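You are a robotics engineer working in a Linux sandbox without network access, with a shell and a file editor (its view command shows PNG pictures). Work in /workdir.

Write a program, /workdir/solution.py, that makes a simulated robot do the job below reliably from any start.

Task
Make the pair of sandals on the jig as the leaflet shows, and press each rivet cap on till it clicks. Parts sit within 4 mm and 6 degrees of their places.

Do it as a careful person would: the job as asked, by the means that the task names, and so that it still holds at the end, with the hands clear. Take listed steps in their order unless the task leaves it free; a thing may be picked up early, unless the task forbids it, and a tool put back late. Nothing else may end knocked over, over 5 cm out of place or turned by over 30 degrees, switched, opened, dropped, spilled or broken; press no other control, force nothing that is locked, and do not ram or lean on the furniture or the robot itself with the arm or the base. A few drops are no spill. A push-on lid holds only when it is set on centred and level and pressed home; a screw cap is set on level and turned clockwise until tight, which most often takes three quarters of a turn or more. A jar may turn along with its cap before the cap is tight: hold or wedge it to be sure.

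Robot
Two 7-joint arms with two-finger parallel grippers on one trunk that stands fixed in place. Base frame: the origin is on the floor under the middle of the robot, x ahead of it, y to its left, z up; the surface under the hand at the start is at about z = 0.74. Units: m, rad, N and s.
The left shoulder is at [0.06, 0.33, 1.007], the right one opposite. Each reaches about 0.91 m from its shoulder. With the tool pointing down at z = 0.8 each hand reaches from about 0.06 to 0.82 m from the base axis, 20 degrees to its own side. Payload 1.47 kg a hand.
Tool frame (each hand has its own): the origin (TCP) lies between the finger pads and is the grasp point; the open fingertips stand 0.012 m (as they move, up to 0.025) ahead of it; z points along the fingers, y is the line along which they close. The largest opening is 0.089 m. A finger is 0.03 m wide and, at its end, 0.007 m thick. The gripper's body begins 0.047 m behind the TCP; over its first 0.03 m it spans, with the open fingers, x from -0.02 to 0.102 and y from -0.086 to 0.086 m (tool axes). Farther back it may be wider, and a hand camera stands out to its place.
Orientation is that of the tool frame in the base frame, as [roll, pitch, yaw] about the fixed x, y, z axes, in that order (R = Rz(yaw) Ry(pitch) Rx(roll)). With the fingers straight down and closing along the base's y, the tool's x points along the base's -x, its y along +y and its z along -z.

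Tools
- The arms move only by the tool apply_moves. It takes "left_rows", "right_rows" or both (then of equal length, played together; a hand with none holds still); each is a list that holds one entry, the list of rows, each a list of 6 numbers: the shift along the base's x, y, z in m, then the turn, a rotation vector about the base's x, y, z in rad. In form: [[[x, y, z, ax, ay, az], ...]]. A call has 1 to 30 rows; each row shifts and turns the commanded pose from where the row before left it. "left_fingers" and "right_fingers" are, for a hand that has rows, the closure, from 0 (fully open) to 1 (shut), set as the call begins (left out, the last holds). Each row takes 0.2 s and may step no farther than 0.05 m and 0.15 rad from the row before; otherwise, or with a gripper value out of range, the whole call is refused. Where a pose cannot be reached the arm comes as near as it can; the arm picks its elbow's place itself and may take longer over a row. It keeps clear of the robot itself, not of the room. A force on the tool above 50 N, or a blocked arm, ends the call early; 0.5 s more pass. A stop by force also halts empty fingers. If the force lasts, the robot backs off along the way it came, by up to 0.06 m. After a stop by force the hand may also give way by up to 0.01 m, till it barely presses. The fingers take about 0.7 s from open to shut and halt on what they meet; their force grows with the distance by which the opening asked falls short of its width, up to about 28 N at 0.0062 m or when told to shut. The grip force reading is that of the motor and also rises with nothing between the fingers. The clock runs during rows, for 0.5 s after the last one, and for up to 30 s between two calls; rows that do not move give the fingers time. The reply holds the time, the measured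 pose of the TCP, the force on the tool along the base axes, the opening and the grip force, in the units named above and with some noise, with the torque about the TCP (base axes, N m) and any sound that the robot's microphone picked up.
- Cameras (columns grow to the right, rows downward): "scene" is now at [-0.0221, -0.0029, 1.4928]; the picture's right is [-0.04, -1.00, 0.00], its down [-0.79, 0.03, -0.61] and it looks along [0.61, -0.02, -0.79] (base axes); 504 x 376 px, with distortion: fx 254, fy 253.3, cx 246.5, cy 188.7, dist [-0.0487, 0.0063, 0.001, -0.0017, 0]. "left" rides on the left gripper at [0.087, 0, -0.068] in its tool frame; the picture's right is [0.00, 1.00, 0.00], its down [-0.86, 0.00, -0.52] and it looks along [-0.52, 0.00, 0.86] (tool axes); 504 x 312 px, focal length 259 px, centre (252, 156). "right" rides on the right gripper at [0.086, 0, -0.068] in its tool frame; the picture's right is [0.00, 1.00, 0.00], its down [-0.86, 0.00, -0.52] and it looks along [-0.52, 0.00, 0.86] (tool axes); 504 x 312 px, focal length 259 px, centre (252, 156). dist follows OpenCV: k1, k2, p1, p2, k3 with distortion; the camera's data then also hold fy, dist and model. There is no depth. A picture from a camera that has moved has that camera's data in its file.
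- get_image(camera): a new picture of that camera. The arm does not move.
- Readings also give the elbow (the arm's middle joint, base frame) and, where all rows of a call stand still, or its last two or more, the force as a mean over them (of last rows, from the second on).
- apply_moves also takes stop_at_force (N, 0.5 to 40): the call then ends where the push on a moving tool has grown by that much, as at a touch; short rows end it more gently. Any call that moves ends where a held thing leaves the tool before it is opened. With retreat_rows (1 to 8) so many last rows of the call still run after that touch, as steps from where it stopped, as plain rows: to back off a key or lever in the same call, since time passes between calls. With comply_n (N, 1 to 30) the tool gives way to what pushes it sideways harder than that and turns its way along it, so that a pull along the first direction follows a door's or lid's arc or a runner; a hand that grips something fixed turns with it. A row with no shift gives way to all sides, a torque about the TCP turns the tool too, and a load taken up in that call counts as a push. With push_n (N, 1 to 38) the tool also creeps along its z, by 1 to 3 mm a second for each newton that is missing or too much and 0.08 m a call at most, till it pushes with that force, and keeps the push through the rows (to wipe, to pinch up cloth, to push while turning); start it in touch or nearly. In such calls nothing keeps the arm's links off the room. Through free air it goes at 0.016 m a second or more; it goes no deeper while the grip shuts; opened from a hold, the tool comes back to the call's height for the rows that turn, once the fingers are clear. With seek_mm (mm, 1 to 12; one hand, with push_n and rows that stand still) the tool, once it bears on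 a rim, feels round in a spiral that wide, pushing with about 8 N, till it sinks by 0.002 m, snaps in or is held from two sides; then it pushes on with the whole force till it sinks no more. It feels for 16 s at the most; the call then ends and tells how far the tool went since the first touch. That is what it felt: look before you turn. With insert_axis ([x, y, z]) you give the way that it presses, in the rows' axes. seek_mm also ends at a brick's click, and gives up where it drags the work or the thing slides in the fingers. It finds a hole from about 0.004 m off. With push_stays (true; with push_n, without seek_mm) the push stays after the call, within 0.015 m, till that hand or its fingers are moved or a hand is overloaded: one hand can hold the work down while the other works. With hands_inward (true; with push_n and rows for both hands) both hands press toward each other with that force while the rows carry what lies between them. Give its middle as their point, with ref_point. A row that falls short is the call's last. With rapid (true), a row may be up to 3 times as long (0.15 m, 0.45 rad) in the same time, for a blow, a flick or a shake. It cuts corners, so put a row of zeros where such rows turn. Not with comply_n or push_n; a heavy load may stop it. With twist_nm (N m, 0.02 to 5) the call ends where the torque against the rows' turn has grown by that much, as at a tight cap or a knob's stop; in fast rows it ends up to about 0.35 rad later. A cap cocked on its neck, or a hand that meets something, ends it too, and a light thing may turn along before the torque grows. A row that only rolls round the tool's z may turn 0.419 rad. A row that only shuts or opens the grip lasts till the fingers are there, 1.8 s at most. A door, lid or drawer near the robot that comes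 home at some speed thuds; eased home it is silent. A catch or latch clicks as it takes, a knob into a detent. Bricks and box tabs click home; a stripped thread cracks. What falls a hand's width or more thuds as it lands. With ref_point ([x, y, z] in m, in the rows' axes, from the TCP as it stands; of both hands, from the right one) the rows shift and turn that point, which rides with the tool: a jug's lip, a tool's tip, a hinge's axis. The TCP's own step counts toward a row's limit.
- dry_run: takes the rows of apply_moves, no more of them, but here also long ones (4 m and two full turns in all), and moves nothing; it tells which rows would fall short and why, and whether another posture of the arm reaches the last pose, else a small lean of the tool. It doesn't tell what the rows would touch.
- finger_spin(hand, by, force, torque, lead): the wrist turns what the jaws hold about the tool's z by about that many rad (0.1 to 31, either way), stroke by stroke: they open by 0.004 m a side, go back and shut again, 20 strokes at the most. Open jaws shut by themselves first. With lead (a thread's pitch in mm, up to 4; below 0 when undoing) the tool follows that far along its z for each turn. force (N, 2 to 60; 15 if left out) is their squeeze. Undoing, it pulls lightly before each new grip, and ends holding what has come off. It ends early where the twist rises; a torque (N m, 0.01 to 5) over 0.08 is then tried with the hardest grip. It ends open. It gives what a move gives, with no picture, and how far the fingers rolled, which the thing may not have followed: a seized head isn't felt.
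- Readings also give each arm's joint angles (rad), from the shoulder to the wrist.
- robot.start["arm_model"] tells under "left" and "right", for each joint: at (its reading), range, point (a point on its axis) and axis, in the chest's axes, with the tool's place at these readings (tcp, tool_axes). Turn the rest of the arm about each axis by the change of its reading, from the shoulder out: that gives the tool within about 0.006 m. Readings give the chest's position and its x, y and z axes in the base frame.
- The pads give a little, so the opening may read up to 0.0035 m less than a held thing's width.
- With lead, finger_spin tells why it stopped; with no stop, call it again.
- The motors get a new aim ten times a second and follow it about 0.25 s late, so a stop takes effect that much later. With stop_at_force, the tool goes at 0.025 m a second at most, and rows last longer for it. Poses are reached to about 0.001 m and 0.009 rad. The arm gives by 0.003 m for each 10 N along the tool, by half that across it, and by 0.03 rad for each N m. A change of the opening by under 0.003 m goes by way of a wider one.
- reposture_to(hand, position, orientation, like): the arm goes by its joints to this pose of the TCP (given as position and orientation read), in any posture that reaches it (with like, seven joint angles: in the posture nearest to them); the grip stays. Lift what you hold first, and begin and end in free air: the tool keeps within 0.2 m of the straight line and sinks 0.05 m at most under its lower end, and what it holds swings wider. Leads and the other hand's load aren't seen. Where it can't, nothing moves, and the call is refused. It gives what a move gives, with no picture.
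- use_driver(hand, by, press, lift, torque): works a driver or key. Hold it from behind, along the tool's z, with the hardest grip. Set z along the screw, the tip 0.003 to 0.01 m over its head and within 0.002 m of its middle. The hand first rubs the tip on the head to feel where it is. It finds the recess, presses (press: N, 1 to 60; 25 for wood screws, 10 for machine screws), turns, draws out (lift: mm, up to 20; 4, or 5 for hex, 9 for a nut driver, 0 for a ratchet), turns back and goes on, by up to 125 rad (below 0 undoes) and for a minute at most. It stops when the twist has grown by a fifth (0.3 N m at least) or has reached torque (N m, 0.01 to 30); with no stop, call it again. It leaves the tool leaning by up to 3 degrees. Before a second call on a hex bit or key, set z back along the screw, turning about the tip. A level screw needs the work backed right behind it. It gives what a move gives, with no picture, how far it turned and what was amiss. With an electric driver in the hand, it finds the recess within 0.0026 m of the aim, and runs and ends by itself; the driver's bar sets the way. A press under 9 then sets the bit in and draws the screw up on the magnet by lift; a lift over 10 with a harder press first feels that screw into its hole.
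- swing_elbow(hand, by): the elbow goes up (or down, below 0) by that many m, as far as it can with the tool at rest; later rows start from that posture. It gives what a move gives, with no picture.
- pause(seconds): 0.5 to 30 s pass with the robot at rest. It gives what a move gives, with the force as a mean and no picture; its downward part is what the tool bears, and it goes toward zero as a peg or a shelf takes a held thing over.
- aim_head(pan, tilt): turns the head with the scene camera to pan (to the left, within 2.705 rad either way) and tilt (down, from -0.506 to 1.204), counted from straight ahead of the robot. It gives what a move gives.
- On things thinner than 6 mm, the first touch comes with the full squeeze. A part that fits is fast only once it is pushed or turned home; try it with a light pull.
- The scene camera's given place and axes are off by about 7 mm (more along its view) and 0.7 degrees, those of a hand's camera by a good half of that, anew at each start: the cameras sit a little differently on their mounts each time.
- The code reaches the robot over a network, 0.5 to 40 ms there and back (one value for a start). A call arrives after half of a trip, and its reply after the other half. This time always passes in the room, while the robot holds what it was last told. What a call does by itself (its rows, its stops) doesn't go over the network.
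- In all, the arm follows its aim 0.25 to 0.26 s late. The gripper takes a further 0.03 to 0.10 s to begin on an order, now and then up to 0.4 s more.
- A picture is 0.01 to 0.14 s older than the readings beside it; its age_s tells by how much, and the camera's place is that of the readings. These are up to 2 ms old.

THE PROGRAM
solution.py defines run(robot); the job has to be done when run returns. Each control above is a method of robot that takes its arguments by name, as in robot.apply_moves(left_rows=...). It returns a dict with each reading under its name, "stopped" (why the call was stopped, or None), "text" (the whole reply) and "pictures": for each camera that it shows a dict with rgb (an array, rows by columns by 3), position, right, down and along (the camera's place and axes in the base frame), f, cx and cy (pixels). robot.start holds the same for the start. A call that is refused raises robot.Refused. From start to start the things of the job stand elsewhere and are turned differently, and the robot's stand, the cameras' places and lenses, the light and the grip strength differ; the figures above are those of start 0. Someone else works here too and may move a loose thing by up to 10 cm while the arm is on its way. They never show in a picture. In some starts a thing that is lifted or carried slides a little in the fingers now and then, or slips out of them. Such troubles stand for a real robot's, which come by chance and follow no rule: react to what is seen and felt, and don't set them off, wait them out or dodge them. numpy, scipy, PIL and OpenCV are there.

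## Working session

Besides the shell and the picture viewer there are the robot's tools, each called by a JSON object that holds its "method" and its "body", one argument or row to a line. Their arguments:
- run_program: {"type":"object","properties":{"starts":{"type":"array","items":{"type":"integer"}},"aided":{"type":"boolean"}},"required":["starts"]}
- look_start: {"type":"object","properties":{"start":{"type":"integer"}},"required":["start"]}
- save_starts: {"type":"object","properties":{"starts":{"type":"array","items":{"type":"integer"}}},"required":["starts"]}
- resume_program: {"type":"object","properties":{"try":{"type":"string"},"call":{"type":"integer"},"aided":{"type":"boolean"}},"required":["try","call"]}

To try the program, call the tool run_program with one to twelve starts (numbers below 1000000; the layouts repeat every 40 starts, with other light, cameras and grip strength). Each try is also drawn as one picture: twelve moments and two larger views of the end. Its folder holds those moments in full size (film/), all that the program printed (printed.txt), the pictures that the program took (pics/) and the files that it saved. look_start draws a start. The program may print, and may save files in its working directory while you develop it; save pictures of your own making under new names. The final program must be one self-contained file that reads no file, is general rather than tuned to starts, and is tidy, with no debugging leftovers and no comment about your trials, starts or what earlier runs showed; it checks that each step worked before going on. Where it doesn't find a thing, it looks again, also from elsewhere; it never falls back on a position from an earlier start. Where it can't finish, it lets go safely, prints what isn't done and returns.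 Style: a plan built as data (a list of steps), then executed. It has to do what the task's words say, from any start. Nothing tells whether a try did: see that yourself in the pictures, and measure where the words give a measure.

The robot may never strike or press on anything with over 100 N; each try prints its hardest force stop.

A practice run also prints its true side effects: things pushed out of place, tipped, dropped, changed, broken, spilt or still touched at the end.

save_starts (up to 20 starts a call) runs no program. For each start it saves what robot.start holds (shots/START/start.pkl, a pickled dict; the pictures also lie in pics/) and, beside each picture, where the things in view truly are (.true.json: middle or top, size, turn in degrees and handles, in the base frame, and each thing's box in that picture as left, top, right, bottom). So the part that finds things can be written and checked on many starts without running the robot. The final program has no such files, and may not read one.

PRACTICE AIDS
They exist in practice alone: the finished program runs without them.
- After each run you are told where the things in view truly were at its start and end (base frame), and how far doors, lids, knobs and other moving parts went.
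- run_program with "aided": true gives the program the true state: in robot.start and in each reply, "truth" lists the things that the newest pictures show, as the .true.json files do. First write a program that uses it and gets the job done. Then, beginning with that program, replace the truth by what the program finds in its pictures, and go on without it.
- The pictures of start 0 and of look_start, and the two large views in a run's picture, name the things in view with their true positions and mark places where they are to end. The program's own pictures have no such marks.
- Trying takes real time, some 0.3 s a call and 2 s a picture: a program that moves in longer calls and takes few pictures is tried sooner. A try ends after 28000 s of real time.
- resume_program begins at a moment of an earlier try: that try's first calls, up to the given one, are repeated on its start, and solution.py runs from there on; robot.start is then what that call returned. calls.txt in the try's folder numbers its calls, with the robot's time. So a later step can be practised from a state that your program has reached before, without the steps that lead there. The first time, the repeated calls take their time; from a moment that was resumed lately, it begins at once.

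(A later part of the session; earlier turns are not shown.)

```bash
cd /workdir && cat src/arm.py
```

```text
from find import *
from itertools import islice, product

# ---------------------------------------------------------------- the robot

FULL_OPENING = 0.089
TRAVEL_HEIGHT = 0.115
STILL = [0.0] * 6


class Trouble(Exception):
    """A step did not go as it should."""


class Rig:
    """The robot with its latest readings, and the room around the jig that its arms keep to."""

    def __init__(self, robot):
        self.robot, self.readings, self.jig, self.sounds = robot, robot.start, None, []
        self.hands = {side: Hand(self, side) for side in SIDES}
        self.heading, self.shunned = None, []  # where a hand was last sent, and where that went wrong

    def call(self, control, **arguments):
        try:
            self.readings = getattr(self.robot, control)(**arguments)
        except self.robot.Refused as refusal:
            raise Trouble(f"{control} was refused: {refusal}")
        self.sounds += [str(self.readings["heard"])] if "heard" in self.readings else []
        return self.readings

    def clicked(self):
        return any("snap" in sound or "click" in sound for sound in self.sounds)

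    def picture(self, camera):
        return View(self.robot.get_image(camera=camera)["pictures"][camera])

    def room_left(self, centres, radii):
        """How far balls stay from the table, from the rack beside it and from the leaflet behind the jig."""
        x, y, z = np.moveaxis(self.jig.inv()(centres), -1, 0)
        table = np.where(x > TABLE_FRONT, z + JIG_HEIGHT, np.hypot(x - TABLE_FRONT, np.maximum(z + JIG_HEIGHT, 0)))
        leaflet = np.max([0.6 * (z + JIG_HEIGHT) - 0.8 * (x - BOARD_X[1]), np.abs(y) - 0.26, z - 0.24], 0)
        rack = np.maximum(x - RACK_END, y - RACK_SIDE)
        return (np.min([table, rack, leaflet], 0) - radii).min(-1)


class Hand:
    """One arm with its gripper and its camera."""

    def __init__(self, rig, side):
        self.rig, self.side = rig, side
        self.chain = Chain(rig.readings["arm_model"][side], np.array(rig.readings["chest position"]))
        self.mount, self.gains, self.bias = np.zeros(7), np.ones(3), np.zeros(3)
        self.aim, self.arrivals = self.pose, 0

    def reading(self, name):
        return np.array(self.rig.readings[f"{self.side}_{name}"])

    @property
    def pose(self):
        axes = Rotation.from_euler("xyz", self.reading("orientation")).as_matrix()
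        return Pose(self.reading("position") - self.bias, axes)

    @property
    def opening(self):
        return float(self.reading("width"))

    @property
    def joints(self):
        return self.reading("joint angles")

    @property
    def other(self):
        return self.rig.hands["left" if self.side == "right" else "right"]

    def look(self):
        """A picture; it also tells by how much the position readings differ from the camera's."""
        view = self.rig.picture(self.side).correct(self.mount).balance(self.gains)
        view.tool = view.given @ CAMERA.inv()
        self.bias += 0.6 * np.clip(self.pose.p - view.tool.p, -0.001, 0.001)
        return view.hide_fingers(view.tool, self.opening)

    def send(self, rows, opening=None, **options):
        if opening is not None:
            options[f"{self.side}_fingers"] = float(np.clip(1 - opening / FULL_OPENING, 0, 1))
        for first in range(0, len(rows), 30):
            options[f"{self.side}_rows"] = [np.array(rows[first:first + 30]).tolist()]
            reply = self.rig.call("apply_moves", **options)
            if reply["stopped"]:
                break
        return reply

    def move(self, *goals, pace=0.04, rest=0, **options):
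        """Go straight from one pose to the next, by pace metres a row at most."""
        rows, self.rig.heading = [], (self, goals[-1])
        for start, goal in zip((self.aim,) + goals, goals):
            step = start.step_to(goal)
            count = int(np.ceil(max(np.linalg.norm(step[:3]) / pace, np.linalg.norm(step[3:]) / 0.14) - 1e-6))
            rows += [step / max(count, 1)] * count
        reply = self.send((rows or [STILL]) + [STILL] * rest, **options)
        self.aim = goals[-1]
        if reply["stopped"] or any("out of reach" in key for key in reply):
            self.aim, self.arrivals = self.pose, 0
        return reply

    def go(self, *goals, **options):
        """A move through free air, which has to arrive. The hand lands with some scatter; its mean trims the aim."""
        reply = self.move(*goals, rest=1, **options)
        miss = goals[-1].step_to(self.pose)
        if reply["stopped"] or np.linalg.norm(miss[:3]) > 0.008 or np.linalg.norm(miss[3:]) > 0.05:
            raise Trouble(f"the {self.side} hand did not arrive: {reply['stopped'] or 'out of reach'}")
        self.arrivals += 1
        self.aim = self.aim.nudged(np.r_[miss[:3] / min(self.arrivals, 5), miss[3:] * (np.abs(miss[3:]) > 0.005)])

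    def feel_for_hole(self, push, width):
        """Bear down and spiral outward, by up to width millimetres, till what is held sinks in."""
        self.send([STILL] * 3, push_n=push, seek_mm=width)
        self.aim, self.arrivals = self.pose, 0

    def clear_postures(self, pose):
        """The postures that reach a pose clear of the furniture, with what speaks against each."""
        q = self.chain.postures(pose)
        if not len(q):
            return q, np.zeros(0)
        centres, radii = self.chain.balls(q)
        room = self.rig.room_left(centres[:, :-1], radii[:-1])
        return q[room > 0], (self.chain.strain(q) + ramp(room, 0.04, 0))[room > 0]

    def effort(self, pose):
        """What speaks against a pose: the strain of reaching it, and setbacks there."""
        steps = [pose.step_to(bad) for hand, bad in self.rig.shunned if hand is self]
        setbacks = sum(np.linalg.norm(step[:3]) < 0.04 and np.linalg.norm(step[3:]) < 0.5 for step in steps)
        return self.clear_postures(pose)[1].min(initial=np.inf) + 2 * setbacks

    def look_from(self, poses):
        """A picture from the best of these poses, the earlier ones being preferred; none if all are out of reach."""
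        costs = [self.effort(pose) + 1.5 * order for order, pose in enumerate(poses)]
        if np.isinf(min(costs)):
            return []
        self.fly(poses[int(np.argmin(costs))], opening=FULL_OPENING)
        return [self.look()]

    def apart(self, own, others):
        """For each of this arm's postures, how far it stays from the other arm in any of its postures."""
        (centres, radii), (balls, sizes) = self.chain.balls(own), self.other.chain.balls(others)
        gaps = np.linalg.norm(centres[:, :, None, None] - balls, axis=-1) - radii[:, None, None] - sizes
        return gaps.min((1, 2, 3))

    def way_is_clear(self, start, end, floor):
        way = np.linspace(start, end, 24)
        centres, radii = self.chain.balls(way)
        room, apart = self.rig.room_left(centres, radii), self.apart(way, self.other.joints[None])
        return centres[:, -1, 2].min() > floor and all(gaps.min() > min(0, gaps[0] - 0.005) for gaps in (room, apart))

    def overhead(self, pose):
        """The pose at travelling height, drawn in where the arm would be at full stretch."""
        above = pose.raised(max(0.0, self.rig.jig.p[2] + TRAVEL_HEIGHT - pose.p[2]))
        out = (above.p - 0.25 * above.R[:, 2] - self.chain.points[0]) * [1, 1, 0]
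        return above.shifted(-unit(out) * np.clip(np.linalg.norm(out) - 0.69, 0, above.p[2] - pose.p[2]))

    def ways_to(self, goal):
        """Lists of poses with their postures that lead to a goal on a clear way, the best first."""
        floor = self.rig.jig.p[2] + TRAVEL_HEIGHT - 0.025
        q, cost = self.clear_postures(goal)
        ends = q[np.argsort(cost + 0.08 * np.abs(q - self.joints).sum(1))][:6]
        yield from islice(([(goal, end)] for end in ends if self.way_is_clear(self.joints, end, floor)), 2)
        places = (self.pose.p + goal.p) / 2 + 0.07 * UP, self.rig.jig([-0.08, SIDES[self.side] * 0.25, 0.22])
        for place, yaw in product(places, (np.pi, np.pi / 2, -np.pi / 2)):
            between = Pose(place, attitude(yaw))
            q, cost = self.clear_postures(between)
            if len(q) and self.way_is_clear(self.joints, q[cost.argmin()], floor):
                yield from islice(([(between, q[cost.argmin()]), (goal, end)] for end in ends
                                   if self.way_is_clear(q[cost.argmin()], end, floor)), 1)

    def take_posture(self, pose, joints):
        reply = self.rig.call("reposture_to", hand=self.side, position=pose.p.tolist(), like=joints.tolist(),
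                              orientation=Rotation.from_matrix(pose.R).as_euler("xyz").tolist())
        self.aim, self.arrivals = self.pose if reply["stopped"] else pose, 0
        if reply["stopped"]:
            raise Trouble(f"the {self.side} arm was stopped: {reply['stopped']}")

    def rise(self):
        if self.overhead(self.pose).p[2] > self.pose.p[2] + 0.005:
            self.move(self.overhead(self.pose))

    def fly(self, goal, **options):
        """Go up, over and down to a pose in free air."""
        self.rise()
        above, self.rig.heading = self.overhead(goal), (self, goal)
        for way in self.ways_to(above):
            try:
                for pose, joints in way:
                    self.take_posture(pose, joints)
            except Trouble:
                if self.rig.readings["stopped"]:
                    raise
            else:
                return self.go(goal, **options)
        raise Trouble(f"the {self.side} hand finds no clear way")

    def reach(self, goal, **options):
        """Go to a pose in free air: straight if it is close by, else by way of the travelling height."""
        step = self.aim.step_to(goal)
        if np.linalg.norm(step[:3]) < 0.13 and np.linalg.norm(step[3:]) < 0.5:
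            q, cost = self.clear_postures(goal)
            if len(q) and np.abs(q[cost < cost.min() + 1] - self.joints).max(1).min() < 0.8:
                between = Pose(np.r_[goal.p[:2], max(goal.p[2], self.aim.p[2])], goal.R)
                return self.go(Pose(np.r_[self.aim.p[:2], between.p[2]], self.aim.R), between, goal, **options)
        self.fly(goal, **options)

    def park(self, *busy):
        """Wait at the hand's own side, where the other arm has room to reach these poses."""
        others = [q[np.argsort(cost)[:3]] for pose in busy for q, cost in [self.other.clear_postures(pose)]]
        others, places = np.concatenate([*others, self.other.joints[None]]), []
        for order, (x, height) in enumerate(((0.3, 0.24), (0.66, 0.3), (0.4, 0.6))):
            place = np.r_[x, self.rig.jig([0, 0.6 if self.side == "left" else -0.37, height])[1:]]
            if np.linalg.norm(self.pose.p - place) < 0.02:
                if self.apart(self.joints[None], others)[0] > 0.05:
                    return
                places.append((0.05 - self.apart(self.joints[None], others)[0], None))
                continue
            q, cost = self.clear_postures(Pose(place, attitude(np.pi)))
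            if len(q):
                lack = max(0.08 - self.apart(q[[cost.argmin()]], others)[0], 0)
                places.append((lack + 0.001 * order, Pose(place, attitude(np.pi))))
        pose = min(places, key=lambda way: way[0])[1]
        if pose:
            self.fly(pose)


def viewpoint(target, distance, yaw, lean):
    """The tool pose from which a hand's camera has a point in the middle of its picture."""
    R = attitude(yaw, lean)
    return Pose(target - R @ CAMERA([0, 0, distance]), R)
```

```bash
cd /workdir && sed -n 1,290p src/job.py
```

```text
from grip import *
from contextlib import suppress
from itertools import dropwhile
from scipy.ndimage import maximum_filter1d
from scipy.spatial import cKDTree

# ---------------------------------------------------------------- the work

# For each sort of part: how far it sinks onto its seat, and how far above the seat it may stop.
ENTRY = {"sole": (POCKET_DEPTH, 0.0018), "footbed": (POST_TOP - SOLE_HEIGHT, 0.003),
         "strap": (POST_TOP - SOLE_HEIGHT - BED_HEIGHT, 0.0032), "cap": (0.005, 0.0028)}
CAP_SEAT, CAP_LEAD = 0.0292, 0.0009  # the height of a seated cap; how far beyond the post a held one is aimed
# Where to try again after a miss, in the tool's x and y; the camera judges x less well.
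TRIALS = 0.001 * np.array([[0, 0], [0, 0], [-1.3, 0], [1.3, 0], [0, 1.2], [0, -1.2], [-2.4, 0], [2.4, 0]])
ATTEMPTS = 8


class Move:
    """Which hand takes a thing, how, and where the tool then goes: to the seat or to a free spot."""

    def __init__(self, hand, thing, grasp, goal, to_seat):
        self.hand, self.thing, self.grasp, self.goal, self.to_seat = hand, thing, grasp, goal, to_seat


class Job:
    def __init__(self, robot):
        self.rig = Rig(robot)
        self.hands = self.rig.hands
        self.loose, self.built = [], {}
        self.sandals = {side: Pose([0, sign * POCKET_Y, -POCKET_DEPTH]) for side, sign in SIDES.items()}
        self.jigs, self.held, self.surveys = {}, None, 0

    # ------------------------------------------------------------ getting to know the bench

    def locate_jig(self):
        height = 0.74 + BOARD_HEIGHT + JIG_HEIGHT
        jig = find_jig(View(self.rig.robot.start["pictures"]["scene"]), height)
        for pan, tilt in ((0.0, 0.9), (0.3, 0.8), (-0.3, 1.0)):
            if jig is None:
                for hand in self.hands.values():
                    hand.go(Pose([0.4, SIDES[hand.side] * 0.36, 1.05], hand.aim.R))
                self.rig.call("aim_head", pan=pan, tilt=tilt)
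                jig = find_jig(self.rig.picture("scene"), height)
        if jig is None:
            raise Trouble("the jig is nowhere to be seen")
        self.rig.jig = Pose(np.r_[jig.p[:2], height], about_z(jig.yaw))

    def calibrate(self, side):
        """Learn a hand camera's colours and mounting from views of the jig, and the jig's height by touch."""
        hand, sign, views = self.hands[side], SIDES[side], []
        hand.other.park()
        for yaw, lean, distance, aside in ((np.pi / 2, 0.4, 0.2, 0.06), (np.pi, 0.0, 0.25, -0.07),
                                           (-np.pi / 2, 0.1, 0.25, 0.07), (0.3, -0.15, 0.2, -0.06)):
            target = self.rig.jig.p + about_z(sign * yaw) @ [0, sign * aside, 0]
            views += hand.look_from([viewpoint(target, distance, sign * yaw, lean - less) for less in (0, 0.2, 0.4)])
        hand.gains = white_balance(views, self.rig.jig)
        _, seen, share = calibrate([view.balance(hand.gains).correct(np.zeros(7)) for view in views], self.rig.jig, 0.02)
        if share < 0.7:
            raise Trouble(f"the {side} camera does not make out the jig")
        above = Pose(seen([-0.09, 0, tip_depth(0) + 0.006]), attitude(sign * np.pi / 2))
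        hand.fly(above.raised(0.02))
        hand.move(above, opening=0.0, rest=3)
        touched = hand.move(above.raised(-0.012), pace=0.001, stop_at_force=2.5)["stopped"]
        height = hand.pose.p[2] - tip_depth(0)
        hand.move(hand.overhead(above), opening=FULL_OPENING)
        if not touched or abs(height - seen.p[2]) > 0.004:
            raise Trouble(f"the {side} hand does not feel the jig where it sees it")
        hand.mount, self.jigs[side], share = calibrate(views, Pose(np.r_[seen.p[:2], height], seen.R), 2e-5)
        self.rig.jig = self.jigs[side]
        log("calibrated", side, np.round(hand.mount * 1e3, 1), np.round(self.rig.jig.p, 4), round(self.rig.jig.yaw, 4), round(share, 2))

    def survey(self, kinds=tuple(SHAPES)):
        """Look over the table for loose parts; each survey looks from somewhere else than the last."""
        found, jig = [], self.rig.jig
        inward, yaw = ((0.0, 0.0), (0.1, 0.4), (0.05, -0.4))[self.surveys % 3]
        self.surveys += 1
        for hand in self.hands.values():
            hand.rise()
        for hand in sorted(self.hands.values(), key=lambda hand: abs(hand.pose.p[1])):
            sign, views = SIDES[hand.side], []
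            hand.other.park()
            for x, y, lean in ((0.0, 0.245, 0.35), (-0.11, 0.31, 0.2), (-0.11, 0.15, 0.2)):
                place = jig([x, sign * (y - inward), 0.235])
                views += hand.look_from([Pose(place, attitude(np.pi + sign * yaw, lean + more)) for more in (0, -0.2, 0.2)])
            for kind in sorted(kinds, key=lambda kind: kind == "cap"):
                for lead in views[-1:] if kind.split()[-1] in ("sole", "footbed") else views[::-1]:
                    group = [view for view in views if view is not lead] + [lead]
                    found += self.loose_in(kind, group, jig([0, sign * 0.22, 0]), 0.32, found)
        found = [Thing("cap", Pose(thing.middle), thing.score) if thing.sort == "cap" else thing for thing in found]
        self.loose = [thing for thing in self.loose if thing.kind not in kinds] + distinct(found)
        log("survey", [(t.kind, round(t.score, 2), np.round(t.middle, 3).tolist(), int(np.degrees(t.pose.tilt))) for t in self.loose])

    def loose_in(self, kind, views, around, reach, found=()):
        """The parts of a kind in the views, without those that are built in, and without posts taken for caps."""
        known = [thing for thing in [*found, *self.built.values()] if thing.kind == kind]
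        things = find(kind, views, self.rig.jig, around, reach, known)
        if kind == "cap":
            soles = [thing for thing in [*self.built.values(), *self.loose, *found] if thing.sort == "sole"]
            posts = [views[-1].project(sole.pose(np.c_[POSTS, np.full(4, z)])) for sole in soles for z in (0.018, 0.028)]
            things = [cap for cap in things if all(
                np.linalg.norm(pixels - views[-1].project(cap.pose.p), axis=1).min() * np.linalg.norm(
                    cap.pose.p - views[-1].eye.p) / views[-1].focal[0] > 0.007 for pixels in posts)]
        return [thing for thing in things if not any(thing.same_as(part) for part in self.built.values())]

    def obstacles(self, but=None):
        """Points on everything that stands on the table."""
        board = np.array([[BOARD_X[0], BOARD_SIDE], [BOARD_X[0], -BOARD_SIDE],
                          [BOARD_X[1], -BOARD_SIDE], [BOARD_X[1], BOARD_SIDE]])
        rim = resample(board, 0.004)[0]
        fixed = self.rig.jig(np.r_[JIG.points, np.c_[rim, np.full(len(rim), -JIG_HEIGHT)]])
        return np.concatenate([fixed] + [thing.cloud for thing in [*self.loose, *self.built.values()] if thing is not but])

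    # ------------------------------------------------------------ choosing a move

    def seats(self, kind, side, post, jig):
        """The poses in which a part sits right on a sandal."""
        sandal, sort = jig @ self.sandals[side], kind.split()[-1]
        if sort == "cap":
            return [sandal @ Pose([*POSTS[post], CAP_SEAT], about_z(-np.sign(POSTS[post, 1]) * np.pi / 2))]
        if sort == "strap":
            place = [STRAPS[kind.split()[0]][3], 0, SOLE_HEIGHT + BED_HEIGHT]
            return [sandal @ Pose(place, about_z(yaw)) for yaw in (0, np.pi)]
        return [sandal.raised(SOLE_HEIGHT if sort == "footbed" else 0)]

    def takings(self, thing, to_seat):
        """The ways to take a thing that are clear of its neighbours, as (cost, hand, grasp), the cheapest first."""
        cloud, ways = self.obstacles(thing), []
        for grasp in grasps(thing):
            room = hand_room(grasp.tool, grasp.opening, grasp.width, cloud)
            for hand in self.hands.values() if room > -0.0005 and (grasp.use == "fit" or not to_seat) else ():
                step = hand.aim.step_to(grasp.tool)
                near = np.linalg.norm(step[:3]) < 0.2
                cost = grasp.cost + 2 * ramp(room, 0.004, 0) + (0.5 * np.linalg.norm(step[3:]) if near else 1.6)
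                cost += 2 * ramp(-SIDES[hand.side] * grasp.tool.p[1], 0.1, 0.35)
                if np.linalg.norm((grasp.tool.p - hand.chain.points[0])[:2]) < 0.8:
                    ways.append((cost, hand, grasp))
        return sorted(ways, key=lambda way: way[0])

    def cheapest(self, thing, to_seat, goals):
        """The easiest move of a thing; goals(hand, grasp) gives the cost and the tool pose at its far end."""
        best, least = None, np.inf
        for cost, hand, grasp in self.takings(thing, to_seat):
            if cost < least:
                cost += max(hand.effort(grasp.tool), hand.effort(grasp.tool.raised(0.05)))
            if cost < least:
                more, goal = goals(hand, grasp)
                more += 0.1 * np.linalg.norm(turn_of(goal.R @ grasp.tool.R.T)) if goal else 0
                if cost + more < least:
                    best, least = Move(hand, thing, grasp, goal, to_seat), cost + more
        return best

    def choose(self, thing, seats):
        """Straight to a seat if a hand can do that, else to a free spot from which one can."""
        known = {}

        def at_seat(hand, grasp):
            tools = [seat @ grasp.hold.inv() for seat in seats]
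            key = (hand.side, *np.round(tools[0].p, 2), *np.round(tools[0].R[:, 0], 2))
            if key not in known:
                known[key] = [max(hand.effort(tool), hand.effort(tool.raised(0.04))) for tool in tools]
            return min(zip(known[key], tools), key=lambda way: way[0])

        def at_spot(hand, grasp):
            key = (hand.side, *np.round(grasp.hold.p, 3), *np.round(grasp.hold.R[2], 1))
            if key not in known:
                known[key] = self.free_spot(hand, thing, grasp, seats[0].p if seats else thing.middle)
            return known[key]

        direct = self.cheapest(thing, True, at_seat) if seats and is_upright(thing) else None
        return direct or self.cheapest(thing, False, at_spot)

    def free_spot(self, hand, thing, grasp, seat):
        """The cost and the tool pose of setting a held thing down on the board, handy for going on to its seat."""
        jig, cloud = self.rig.jig, self.obstacles(thing)
        skin, ways = grasp.hold(np.r_[thing.shape.corners, thing.shape.corners * [1, 0.3, 1]]), []
        shoulder = min((each.chain.points[0] for each in self.hands.values()), key=lambda p: np.linalg.norm(p - seat))
        standing, lying = cKDTree(cloud[:, :2]), at_rest(grasp.tool @ grasp.hold)
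        for yaw in np.radians(np.arange(0, 360, 30)):
            R = attitude(yaw, TIPPING_LEAN) if grasp.use == "tip" else about_z(yaw) @ lying.R @ grasp.hold.R.T
            body = skin @ R.T
            for x, y in product((-0.16, -0.11, -0.04, 0.0, 0.04), np.arange(-0.32, 0.33, 0.04)):
                place = jig([x, y, -JIG_HEIGHT])
                tool = Pose(place - np.r_[body[:, :2].mean(0), body[:, 2].min()], R)
                apart = standing.query(tool(skin)[::3, :2])[0].min()
                reach = np.linalg.norm((place - shoulder)[:2])
                if floor_under(jig, place) < jig.p[2] and apart > 0.018 and 0.27 < reach < 0.64:
                    cost = 2 * np.linalg.norm(place - thing.middle) + 2 * ramp(apart, 0.05, 0.018)
                    ways.append((cost + abs(wrap(yaw)) * (grasp.use != "tip"), tool))
        best = (np.inf, None)
        clear = (way for way in sorted(ways, key=lambda way: way[0]) if hand_room(way[1], grasp.opening, grasp.width, cloud) > 0.004)
        for count, (cost, tool) in enumerate(clear):
            if cost > best[0] or count > (60 if best[1] else 200):
                break
            cost += hand.effort(tool)
            if cost < best[0] and np.isfinite(hand.effort(hand.overhead(tool))):
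                best = (cost, tool)
        return best

    # ------------------------------------------------------------ handling

    def hover(self, move):
        """Over the grasp, with the fingertips above the thing."""
        tips = move.grasp.tool([[x, 0, tip_depth(move.grasp.opening)] for x in (-FINGER_HALF, FINGER_HALF)])
        return move.grasp.tool.raised(move.thing.cloud[:, 2].max() + 0.02 - tips[:, 2].min())

    def overlook(self, thing, move):
        """A view of a thing from as nearly straight above as a hand can give, if possible by the one that takes it."""
        cloud, ways = self.obstacles(), []
        nearest = {"cap": 0.15, "strap": 0.17}.get(thing.sort, 0.24)
        for hand, yaw, lean, more in product(self.hands.values(), np.radians(np.arange(0, 360, 30)),
                                             (0.45, 0.25, 0.05), (0, 0.04, 0.08)):
            pose = viewpoint(thing.middle, nearest + more, yaw, lean).shifted(about_z(yaw) @ [0.13 * (0.45 - lean), 0, 0])
            cost = 2 * (0.45 - lean) + 15 * more + 3 * np.linalg.norm((thing.middle - hand.chain.points[0])[:2])
            if move:
                cost += 4 * (hand is not move.hand) + 0.3 * np.linalg.norm(turn_of(pose.R @ move.grasp.tool.R.T))
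            ways.append((cost, hand, pose))
        least, best = np.inf, None
        for cost, hand, pose in sorted(ways, key=lambda way: way[0]):
            if cost < least and hand_room(pose, FULL_OPENING, FULL_OPENING, cloud) > 0.012 and (
                    pose.p[2] > self.rig.jig.p[2] + 0.02):
                cost += max(hand.effort(pose), hand.effort(hand.overhead(pose)))
                least, best = (cost, (hand, pose)) if cost < least else (least, best)
        if best is None:
            raise Trouble(f"no hand can look at the {thing.kind}")
        hand, pose = best
        hand.other.park(pose)
        hand.fly(pose, opening=FULL_OPENING)
        return hand.look()

    def approach(self, thing, seats):
        """Look at a thing from above and from over its grasp till both views agree; it may be moved meanwhile."""
        top, confirmed = None, False
        for _ in range(10):
            move = self.choose(thing, seats)
            if top is None:
                top = self.overlook(thing, move)
                thing, confirmed = self.find_again(thing, [top])
                continue
            if move is None:
                raise Trouble(f"no hand can take the {thing.kind} where it lies")
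            step = move.hand.aim.step_to(self.hover(move))
            if confirmed and np.linalg.norm(step[:3]) < 0.02 and np.linalg.norm(step[3:]) < 0.45:
                return move
            move.hand.other.park(move.grasp.tool, move.goal)
            move.hand.reach(self.hover(move), opening=max(move.grasp.opening, 0.04))
            thing, confirmed = self.find_again(thing, [top, move.hand.look()])
            top = top if confirmed else None
        raise Trouble(f"the {thing.kind} is not seen clearly")

    def find_again(self, thing, views):
        """The thing in the last view, and whether the view before bears that out."""
        def nearest(some, reach):
            seen = self.loose_in(thing.kind, some, thing.middle, reach)
            if thing.sort != "cap":
                seen = distinct(seen + [best_fit(thing.kind, some, [thing.pose])])
            others = [other for other in self.loose if other is not thing]
            seen = [each for each in seen if each.score > 0.4 and (
                each.same_as(thing) or not any(each.same_as(other) and each.kind == other.kind for other in others))]
            return min(seen, key=lambda each: np.linalg.norm(each.middle - thing.middle), default=None)

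        both = nearest(views, 0.04) if len(views) > 1 else None
        confirmed = both is not None and all(agreement(both, view) > 0.5 for view in views)
        seen = both if confirmed else nearest(views[-1:], 0.15)
        self.loose.remove(thing)
        if seen is None:
            raise Trouble(f"the {thing.kind} is no longer where it was")
        if seen.sort == "cap":
            seen = resting(with_open_end_found(seen, views if confirmed else views[-1:]), self.rig.jig)
        self.loose.append(seen)
        log("   seen", seen.kind, round(seen.score, 2), np.round(seen.middle, 4), "tilt", int(np.degrees(seen.pose.tilt)), "confirmed" if confirmed else "", both and [round(agreement(both, v), 2) for v in views])
        return seen, confirmed

    def take(self, move):
        hand, grasp = move.hand, move.grasp
        hand.go(self.hover(move), opening=grasp.opening)
        hand.go(self.hover(move).raised(-0.01))
        blocked = hand.move(grasp.tool, pace=0.005, stop_at_force=6, rest=1)["stopped"]
        if blocked and hand.pose.p[2] > grasp.tool.p[2] + 0.002:
            raise Trouble(f"the fingers met something on their way down to the {move.thing.kind}")
        hand.send([STILL] * 4, opening=0.0)
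        if abs(hand.opening - grasp.width + 0.001) > 0.004:
            hand.send([STILL] * 3, opening=grasp.opening)
            raise Trouble(f"the fingers did not close on the {move.thing.kind} as they should")
        self.loose.remove(move.thing)
        place = (hand.pose.inv() @ grasp.tool @ grasp.hold).p
        self.held = Held(move, Pose([place[0], grasp.hold.p[1], place[2]], grasp.hold.R))
        hand.go(grasp.tool.raised(0.02), pace=0.01)
        self.held.look()

    def carry(self, goal):
```

```bash
cd /workdir && sed -n 290,560p src/job.py
```

```text
    def carry(self, goal):
        """Bring the held thing over a pose, in a straight line and no higher than it has to go."""
        hand, start = self.held.hand, self.held.hand.aim
        q, cost = hand.clear_postures(goal.raised(0.04))
        if not len(q):
            raise Trouble(f"the {hand.side} hand cannot bring the {self.held.kind} there")
        end = q[(cost + 0.08 * np.abs(q - hand.joints).sum(1)).argmin()]
        across = hand.chain.forward(np.linspace(hand.joints, end, 24))[3][:, :, 1]
        sweep = np.diff(np.unwrap(np.arctan2(across[:, 1], across[:, 0]))).sum()
        rest = turn_of(about_z(-sweep) @ goal.R @ start.R.T)
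        count = int(max(np.linalg.norm(goal.p - start.p) / 0.025, abs(sweep) / 0.12)) + 2
        tips = box_corners((-FINGER_HALF, FINGER_HALF), (-0.035, 0.035), (tip_depth(hand.opening),))
        skin = np.r_[self.held.pose(SHAPES[self.held.kind].corners), tips]
        outline = np.r_[skin, hand.chain.HAND_BALLS[:, :3]]
        sizes = np.r_[np.zeros(len(skin)), hand.chain.HAND_BALLS[:, 3]]
        for delay in (0.0, 0.4, 0.8):
            path = [Pose(start.p + share * (goal.p - start.p), about_z(sweep * turned) @ turn(rest * turned) @ start.R)
                    for share in np.linspace(0, 1, count) for turned in [ramp(share, delay, 1)]]
            if min(self.rig.room_left(pose.raised(0.05)(outline), sizes) for pose in path[1:]) > 0.005:
                break
        cloud, heights = self.obstacles(), []
        for pose in path:
            near = cKDTree(pose(skin)[:, :2]).query(cloud[:, :2], distance_upper_bound=0.04)[0] < 1
            level = max(cloud[near, 2].max(initial=0) + 0.014, self.rig.jig.p[2] + 0.022)
            heights.append(level - (skin @ pose.R.T)[:, 2].min())
        heights = maximum_filter1d(heights, 3)
        path = [Pose(np.r_[pose.p[:2], height], pose.R) for pose, height in zip(path, heights)]
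        hand.move(*path, rest=1)
        self.held.check()
        if np.linalg.norm(hand.pose.step_to(path[-1])) > 0.02 or hand.chain.strain(hand.joints[None])[0] > cost.min() + 1.5:
            hand.fly(path[-1])

    def set_down(self, goal, depth=0.012):
        """Lower the held thing till it touches, and let go."""
        hand = self.held.hand
        hand.go(goal.raised(0.008))
        hand.move(goal.raised(-depth), pace=0.0015, stop_at_force=2.5)
        self.held.check()
        self.loose.append(Thing(self.held.kind, at_rest(hand.pose @ self.held.pose)))
        self.let_go()

    def let_go(self):
        hand, self.held = self.held.hand, None
        hand.send([STILL] * 3, opening=min(hand.opening + 0.012, FULL_OPENING))
        hand.move(hand.aim.shifted(0.015 * (UP - hand.aim.R[:, 2])), pace=0.015)

    def put_aside(self, move):
        """Set the held thing down on a free spot; one that did not stand right is tipped over on the way."""
        held = self.held
        if move.grasp.use == "tip":
            held.hand.fly(move.goal.raised(0.05))
        else:
            self.carry(move.goal)
        held.look()
        lowest = (move.goal @ held.pose)(SHAPES[held.kind].corners)[:, 2].min()
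        self.set_down(move.goal.raised(self.rig.jig.p[2] - JIG_HEIGHT - lowest))

    def line_up(self, side, post):
        """Bring the held part just over its seat, looking at both on the way down. Gives the seat."""
        held, hand = self.held, self.held.hand
        for _ in range(4):
            seats = self.seats(held.kind, side, post, self.jig_in(held.look(), hand))
            seat = min(seats, key=lambda seat: np.linalg.norm(hand.aim.step_to(seat @ held.pose.inv())))
            ready = (seat @ held.pose.inv()).raised(ENTRY[held.sort][0] + 0.004)
            step = hand.aim.step_to(ready)
            hand.go(Pose(np.r_[ready.p[:2], max(ready.p[2], hand.aim.p[2])], ready.R), ready, pace=0.02)
            if np.linalg.norm(step * [1, 1, 0.3, 0.1, 0.1, 0.1]) < 0.003:
                break
        return seat

    def insert(self, side, post):
        """Lower the held part onto its seat. Where it stops too high, feel for the post or lift it and try close by."""
        held, hand = self.held, self.held.hand
        depth, allowance = ENTRY[held.sort]
        self.rig.sounds.clear()
        for trial in TRIALS - [CAP_LEAD * (held.sort == "cap"), 0]:
            seat = self.line_up(side, post)
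            goal = Pose(seat.p - hand.pose.R @ (held.pose.p - np.r_[trial, 0]), hand.aim.R)
            hand.go(goal.raised(depth + 0.002))
            hand.move(goal.raised(-0.003), pace=0.0015, stop_at_force=3 if held.sort == "cap" else 4)
            held.check()
            log("   inserted", trial * 1e3, np.round(seat.step_to(hand.pose @ held.pose) * 1e3, 1))
            if held.sort == "cap" and hand.pose.p[2] - goal.p[2] > allowance:
                hand.feel_for_hole(push=9, width=4)
                held.check()
                log("   sought", np.round(seat.step_to(hand.pose @ held.pose) * 1e3, 1), self.rig.sounds)
            if hand.pose.p[2] - goal.p[2] < allowance or self.rig.clicked():
                return seat
            hand.move(hand.aim.raised(goal.p[2] + depth + 0.005 - hand.aim.p[2]), pace=0.01)
        raise Trouble(f"the {held.kind} does not go onto its seat")

    def press_home(self, seat):
        """Press the held cap till it clicks: first in the fingers, and where they slide on it, with their tips."""
        hand, hold = self.held.hand, self.held.pose
        if not self.rig.clicked():
            hand.move(hand.aim.raised(-0.012), pace=0.001, stop_at_force=12)
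        log("   pressed", np.round(seat.step_to(hand.pose @ hold) * 1e3, 1), self.rig.sounds)
        self.let_go()
        on_top = Pose(seat.p - hand.aim.R @ np.r_[hold.p[:2], tip_depth(0) + CAP_HEIGHT - CAP_WALL / 2], hand.aim.R)
        for force in (15, 25):
            if not self.rig.clicked():
                hand.move(on_top.raised(0.012), opening=0.0, rest=3)
                hand.move(on_top.raised(-0.02), pace=0.0015, stop_at_force=force)
                log("   tips", np.round(on_top.step_to(hand.pose) * 1e3, 1), self.rig.sounds)
                hand.move(on_top.raised(0.02), pace=0.01)
        if not self.rig.clicked():
            self.loose.append(Thing("cap", seat))
            raise Trouble("the cap did not click")
        return Thing("cap", seat)

    def jig_in(self, view, hand):
        """The jig as this view shows it, which takes out most of what the arm's readings are off by."""
        jig = self.jigs[hand.side]
        for part in self.built.values():
            view.hide_shape(part.shape, part.pose)
        seen, share = fit_pose([view], JIG, jig, np.r_[4e-4, 4e-4, 5e-5, 1e-4, 1e-4, 0.002], (3, 2))
        log("   jig", np.round(jig.step_to(seen) * 1e3, 1), round(share, 2))
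        return seen if share > 0.6 else jig

    def release(self, seat, side):
        """Let go of the held part and look whether it sits right; if not, it counts as loose again."""
        hand, kind = self.held.hand, self.held.kind
        self.let_go()
        self.loose.append(Thing(kind, seat))
        hand.go(hand.aim.raised(0.02), opening=FULL_OPENING)
        view = hand.look()
        thing = fitted(kind, [view], seat, (4, 3, 2, 2))
        off = (thing.pose(thing.shape.corners) - seat(thing.shape.corners))[:, 2].max()
        log("   check", kind, round(thing.score, 2), np.round(seat.step_to(thing.pose) * 1e3, 1), "high %.1f" % (off * 1e3), round(agreement(thing, view), 2))
        if agreement(thing, view) < 0.5 or np.linalg.norm(thing.pose.p - seat.p) > 0.004 or (
                off > (0.0022 if thing.sort == "sole" else 0.005)):
            raise Trouble(f"the {kind} does not sit right")
        if thing.sort == "sole":
            found = self.jig_in(view, hand).inv() @ thing.pose
            self.sandals[side] = Pose(np.r_[found.p[:2], -POCKET_DEPTH], about_z(found.yaw))
            log("   sandal", np.round(found.p * 1e3, 1), round(found.yaw, 4))
        self.loose.pop()
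        return thing

    # ------------------------------------------------------------ the steps

    def next_up(self, kind, side):
        """The loose thing to take next: one of this kind, or where all are hemmed in, what stands in the way."""
        jig = self.rig.jig

        def rank(thing):
            failures = sum(np.linalg.norm((pose.p - thing.middle)[:2]) < 0.05 for _, pose in self.rig.shunned)
            return floor_under(jig, thing.middle) < jig.p[2], failures, -SIDES[side] * thing.middle[1]

        things = sorted((thing for thing in self.loose if thing.kind == kind), key=rank)
        if not things:
            raise Trouble(f"no {kind} is to be seen")
        hemmed = cKDTree(things[0].cloud)
        neighbours = sorted((hemmed.query(other.cloud)[0].min(), index) for index, other in enumerate(self.loose))
        things += [self.loose[index] for gap, index in neighbours if gap < 0.04]
        return next((thing for thing in things if self.takings(thing, False)), things[0])

    def fit(self, kind, side, post=None):
        """One step of the leaflet: a part goes onto a sandal, if need be by way of a free spot."""
        on_hand = sum(thing.kind == kind for thing in [*self.loose, *self.built.values()])
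        if on_hand < sum(step[2:3] == (kind,) for step in plan()):
            self.survey((kind,))
        for _ in range(5):
            thing = self.next_up(kind, side)
            move = self.approach(thing, self.seats(kind, side, post, self.rig.jig) if thing.kind == kind else [])
            log("move", move.hand.side, thing.kind, "seat" if move.to_seat else "aside", np.round(move.goal.p, 3))
            self.take(move)
            if move.to_seat:
                self.carry(move.goal)
                seat = self.insert(side, post)
                self.built[kind, side, post] = self.press_home(seat) if kind == "cap" else self.release(seat, side)
                return
            self.put_aside(move)
        raise Trouble(f"the {kind} cannot be taken so that it fits")

    def recover(self):
        """Put back what is still held, note where a dropped thing fell, and get both hands up."""
        held = self.held
        if self.rig.heading and (not held or held.is_there()):
            self.rig.shunned.append(self.rig.heading)
        if held and held.is_there():
            with suppress(Trouble):
                self.carry(held.move.grasp.tool)
                self.set_down(held.move.grasp.tool)
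        if self.held and held.is_there():
            with suppress(Trouble):
                self.set_down(held.hand.aim, depth=0.2)
        if self.held:
            back = (held.move.grasp.tool.p - held.hand.pose.p) * [1, 1, 0]
            back *= min(1, 0.09 / max(np.linalg.norm(back), 0.01))  # a slip is noticed a moment late
            fallen = Thing(held.kind, at_rest(held.hand.pose @ held.pose).shifted(back))
            self.loose.append(Thing(held.kind, fallen.pose.raised(
                floor_under(self.rig.jig, fallen.middle) - fallen.cloud[:, 2].min())))
            self.held = None
        for hand in self.hands.values() if self.rig.jig else ():
            hand.rise()

    def withdraw(self):
        if self.rig.jig:
            for hand in sorted(self.hands.values(), key=lambda hand: SIDES[hand.side] * hand.pose.p[1]):
                hand.park()


def at_rest(pose):
    """The pose with the axis that is nearest to upright set upright."""
    axis = max(np.r_[pose.R.T, -pose.R.T], key=lambda axis: axis[2])
    return Pose(pose.p, turn(unit(np.cross(axis, UP)) * np.arccos(min(axis[2], 1))) @ pose.R)


class Held:
    """A part in a hand, with its pose in the tool's axes."""

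    def __init__(self, move, pose):
        self.move, self.hand, self.kind, self.sort, self.pose = move, move.hand, move.thing.kind, move.thing.sort, pose

    def is_there(self):
        return self.hand.opening > 0.6 * self.move.grasp.width

    def check(self):
        if not self.is_there():
            raise Trouble(f"the {self.kind} slipped out of the fingers")

    def look(self):
        """Measure how the part sits in the fingers. Gives the view, with the part marked as hiding what is behind."""
        self.check()
        view, shape = self.hand.look(), SHAPES[self.kind]
        spread = np.array([7e-4, 3e-4, 0.0015, 0.003, 0.02, 0.003] if self.kind == "cap" else
                          [0.003, 5e-4, 0.002, 0.02, 0.05, 0.02])
        pose, share = fit_pose([view], shape, self.pose, spread, (6, 4, 3, 2, 2), [view.tool])
        log("   held", self.kind, round(share, 2), np.round(self.pose.step_to(pose) * 1e3, 1), np.round(pose.p * 1e3, 1))
        if share > (0.8 if self.kind == "cap" else 0.5):
            self.pose = pose
        view.hide_shape(shape, view.tool @ self.pose)
        return view


def plan():
    """The steps in their order, each as its name, its action and that action's arguments."""
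    steps = [("find the jig", Job.locate_jig)]
    steps += [(f"set up the {side} camera", Job.calibrate, side) for side in ("right", "left")]
    steps += [("look over the parts", Job.survey)]
    for part in ("{} sole", "{} footbed", "red strap", "brown strap"):
        steps += [(f"{part.format(side)} on the {side} sandal", Job.fit, part.format(side), side) for side in SIDES]
    steps += [(f"cap {post + 1} of the {side} sandal", Job.fit, "cap", side, post)
              for side in SIDES for post in range(len(POSTS))]
    return steps + [("take the hands away", Job.withdraw)]


def carry_out(job, name, action, *arguments):
    """Try a step till it has worked, putting things in order after each setback. Tells whether it has."""
    job.rig.shunned.clear()
    log("==", name, _mark(job, name))
    for _ in range(ATTEMPTS):
        try:
            action(job, *arguments)
            return True
        except Trouble as trouble:
            print(f"{name}: {trouble}")
            log("TROUBLE", trouble)
        with suppress(Trouble):
            job.recover()
    return False


def run(robot):
    job = Job(robot)
    left_over = list(dropwhile(lambda step: carry_out(job, *step), plan()))
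    if left_over:
        with suppress(Trouble):
            job.withdraw()
    print("Not done: " + "; ".join(step[0] for step in left_over) if left_over else "Both sandals are made.")
```

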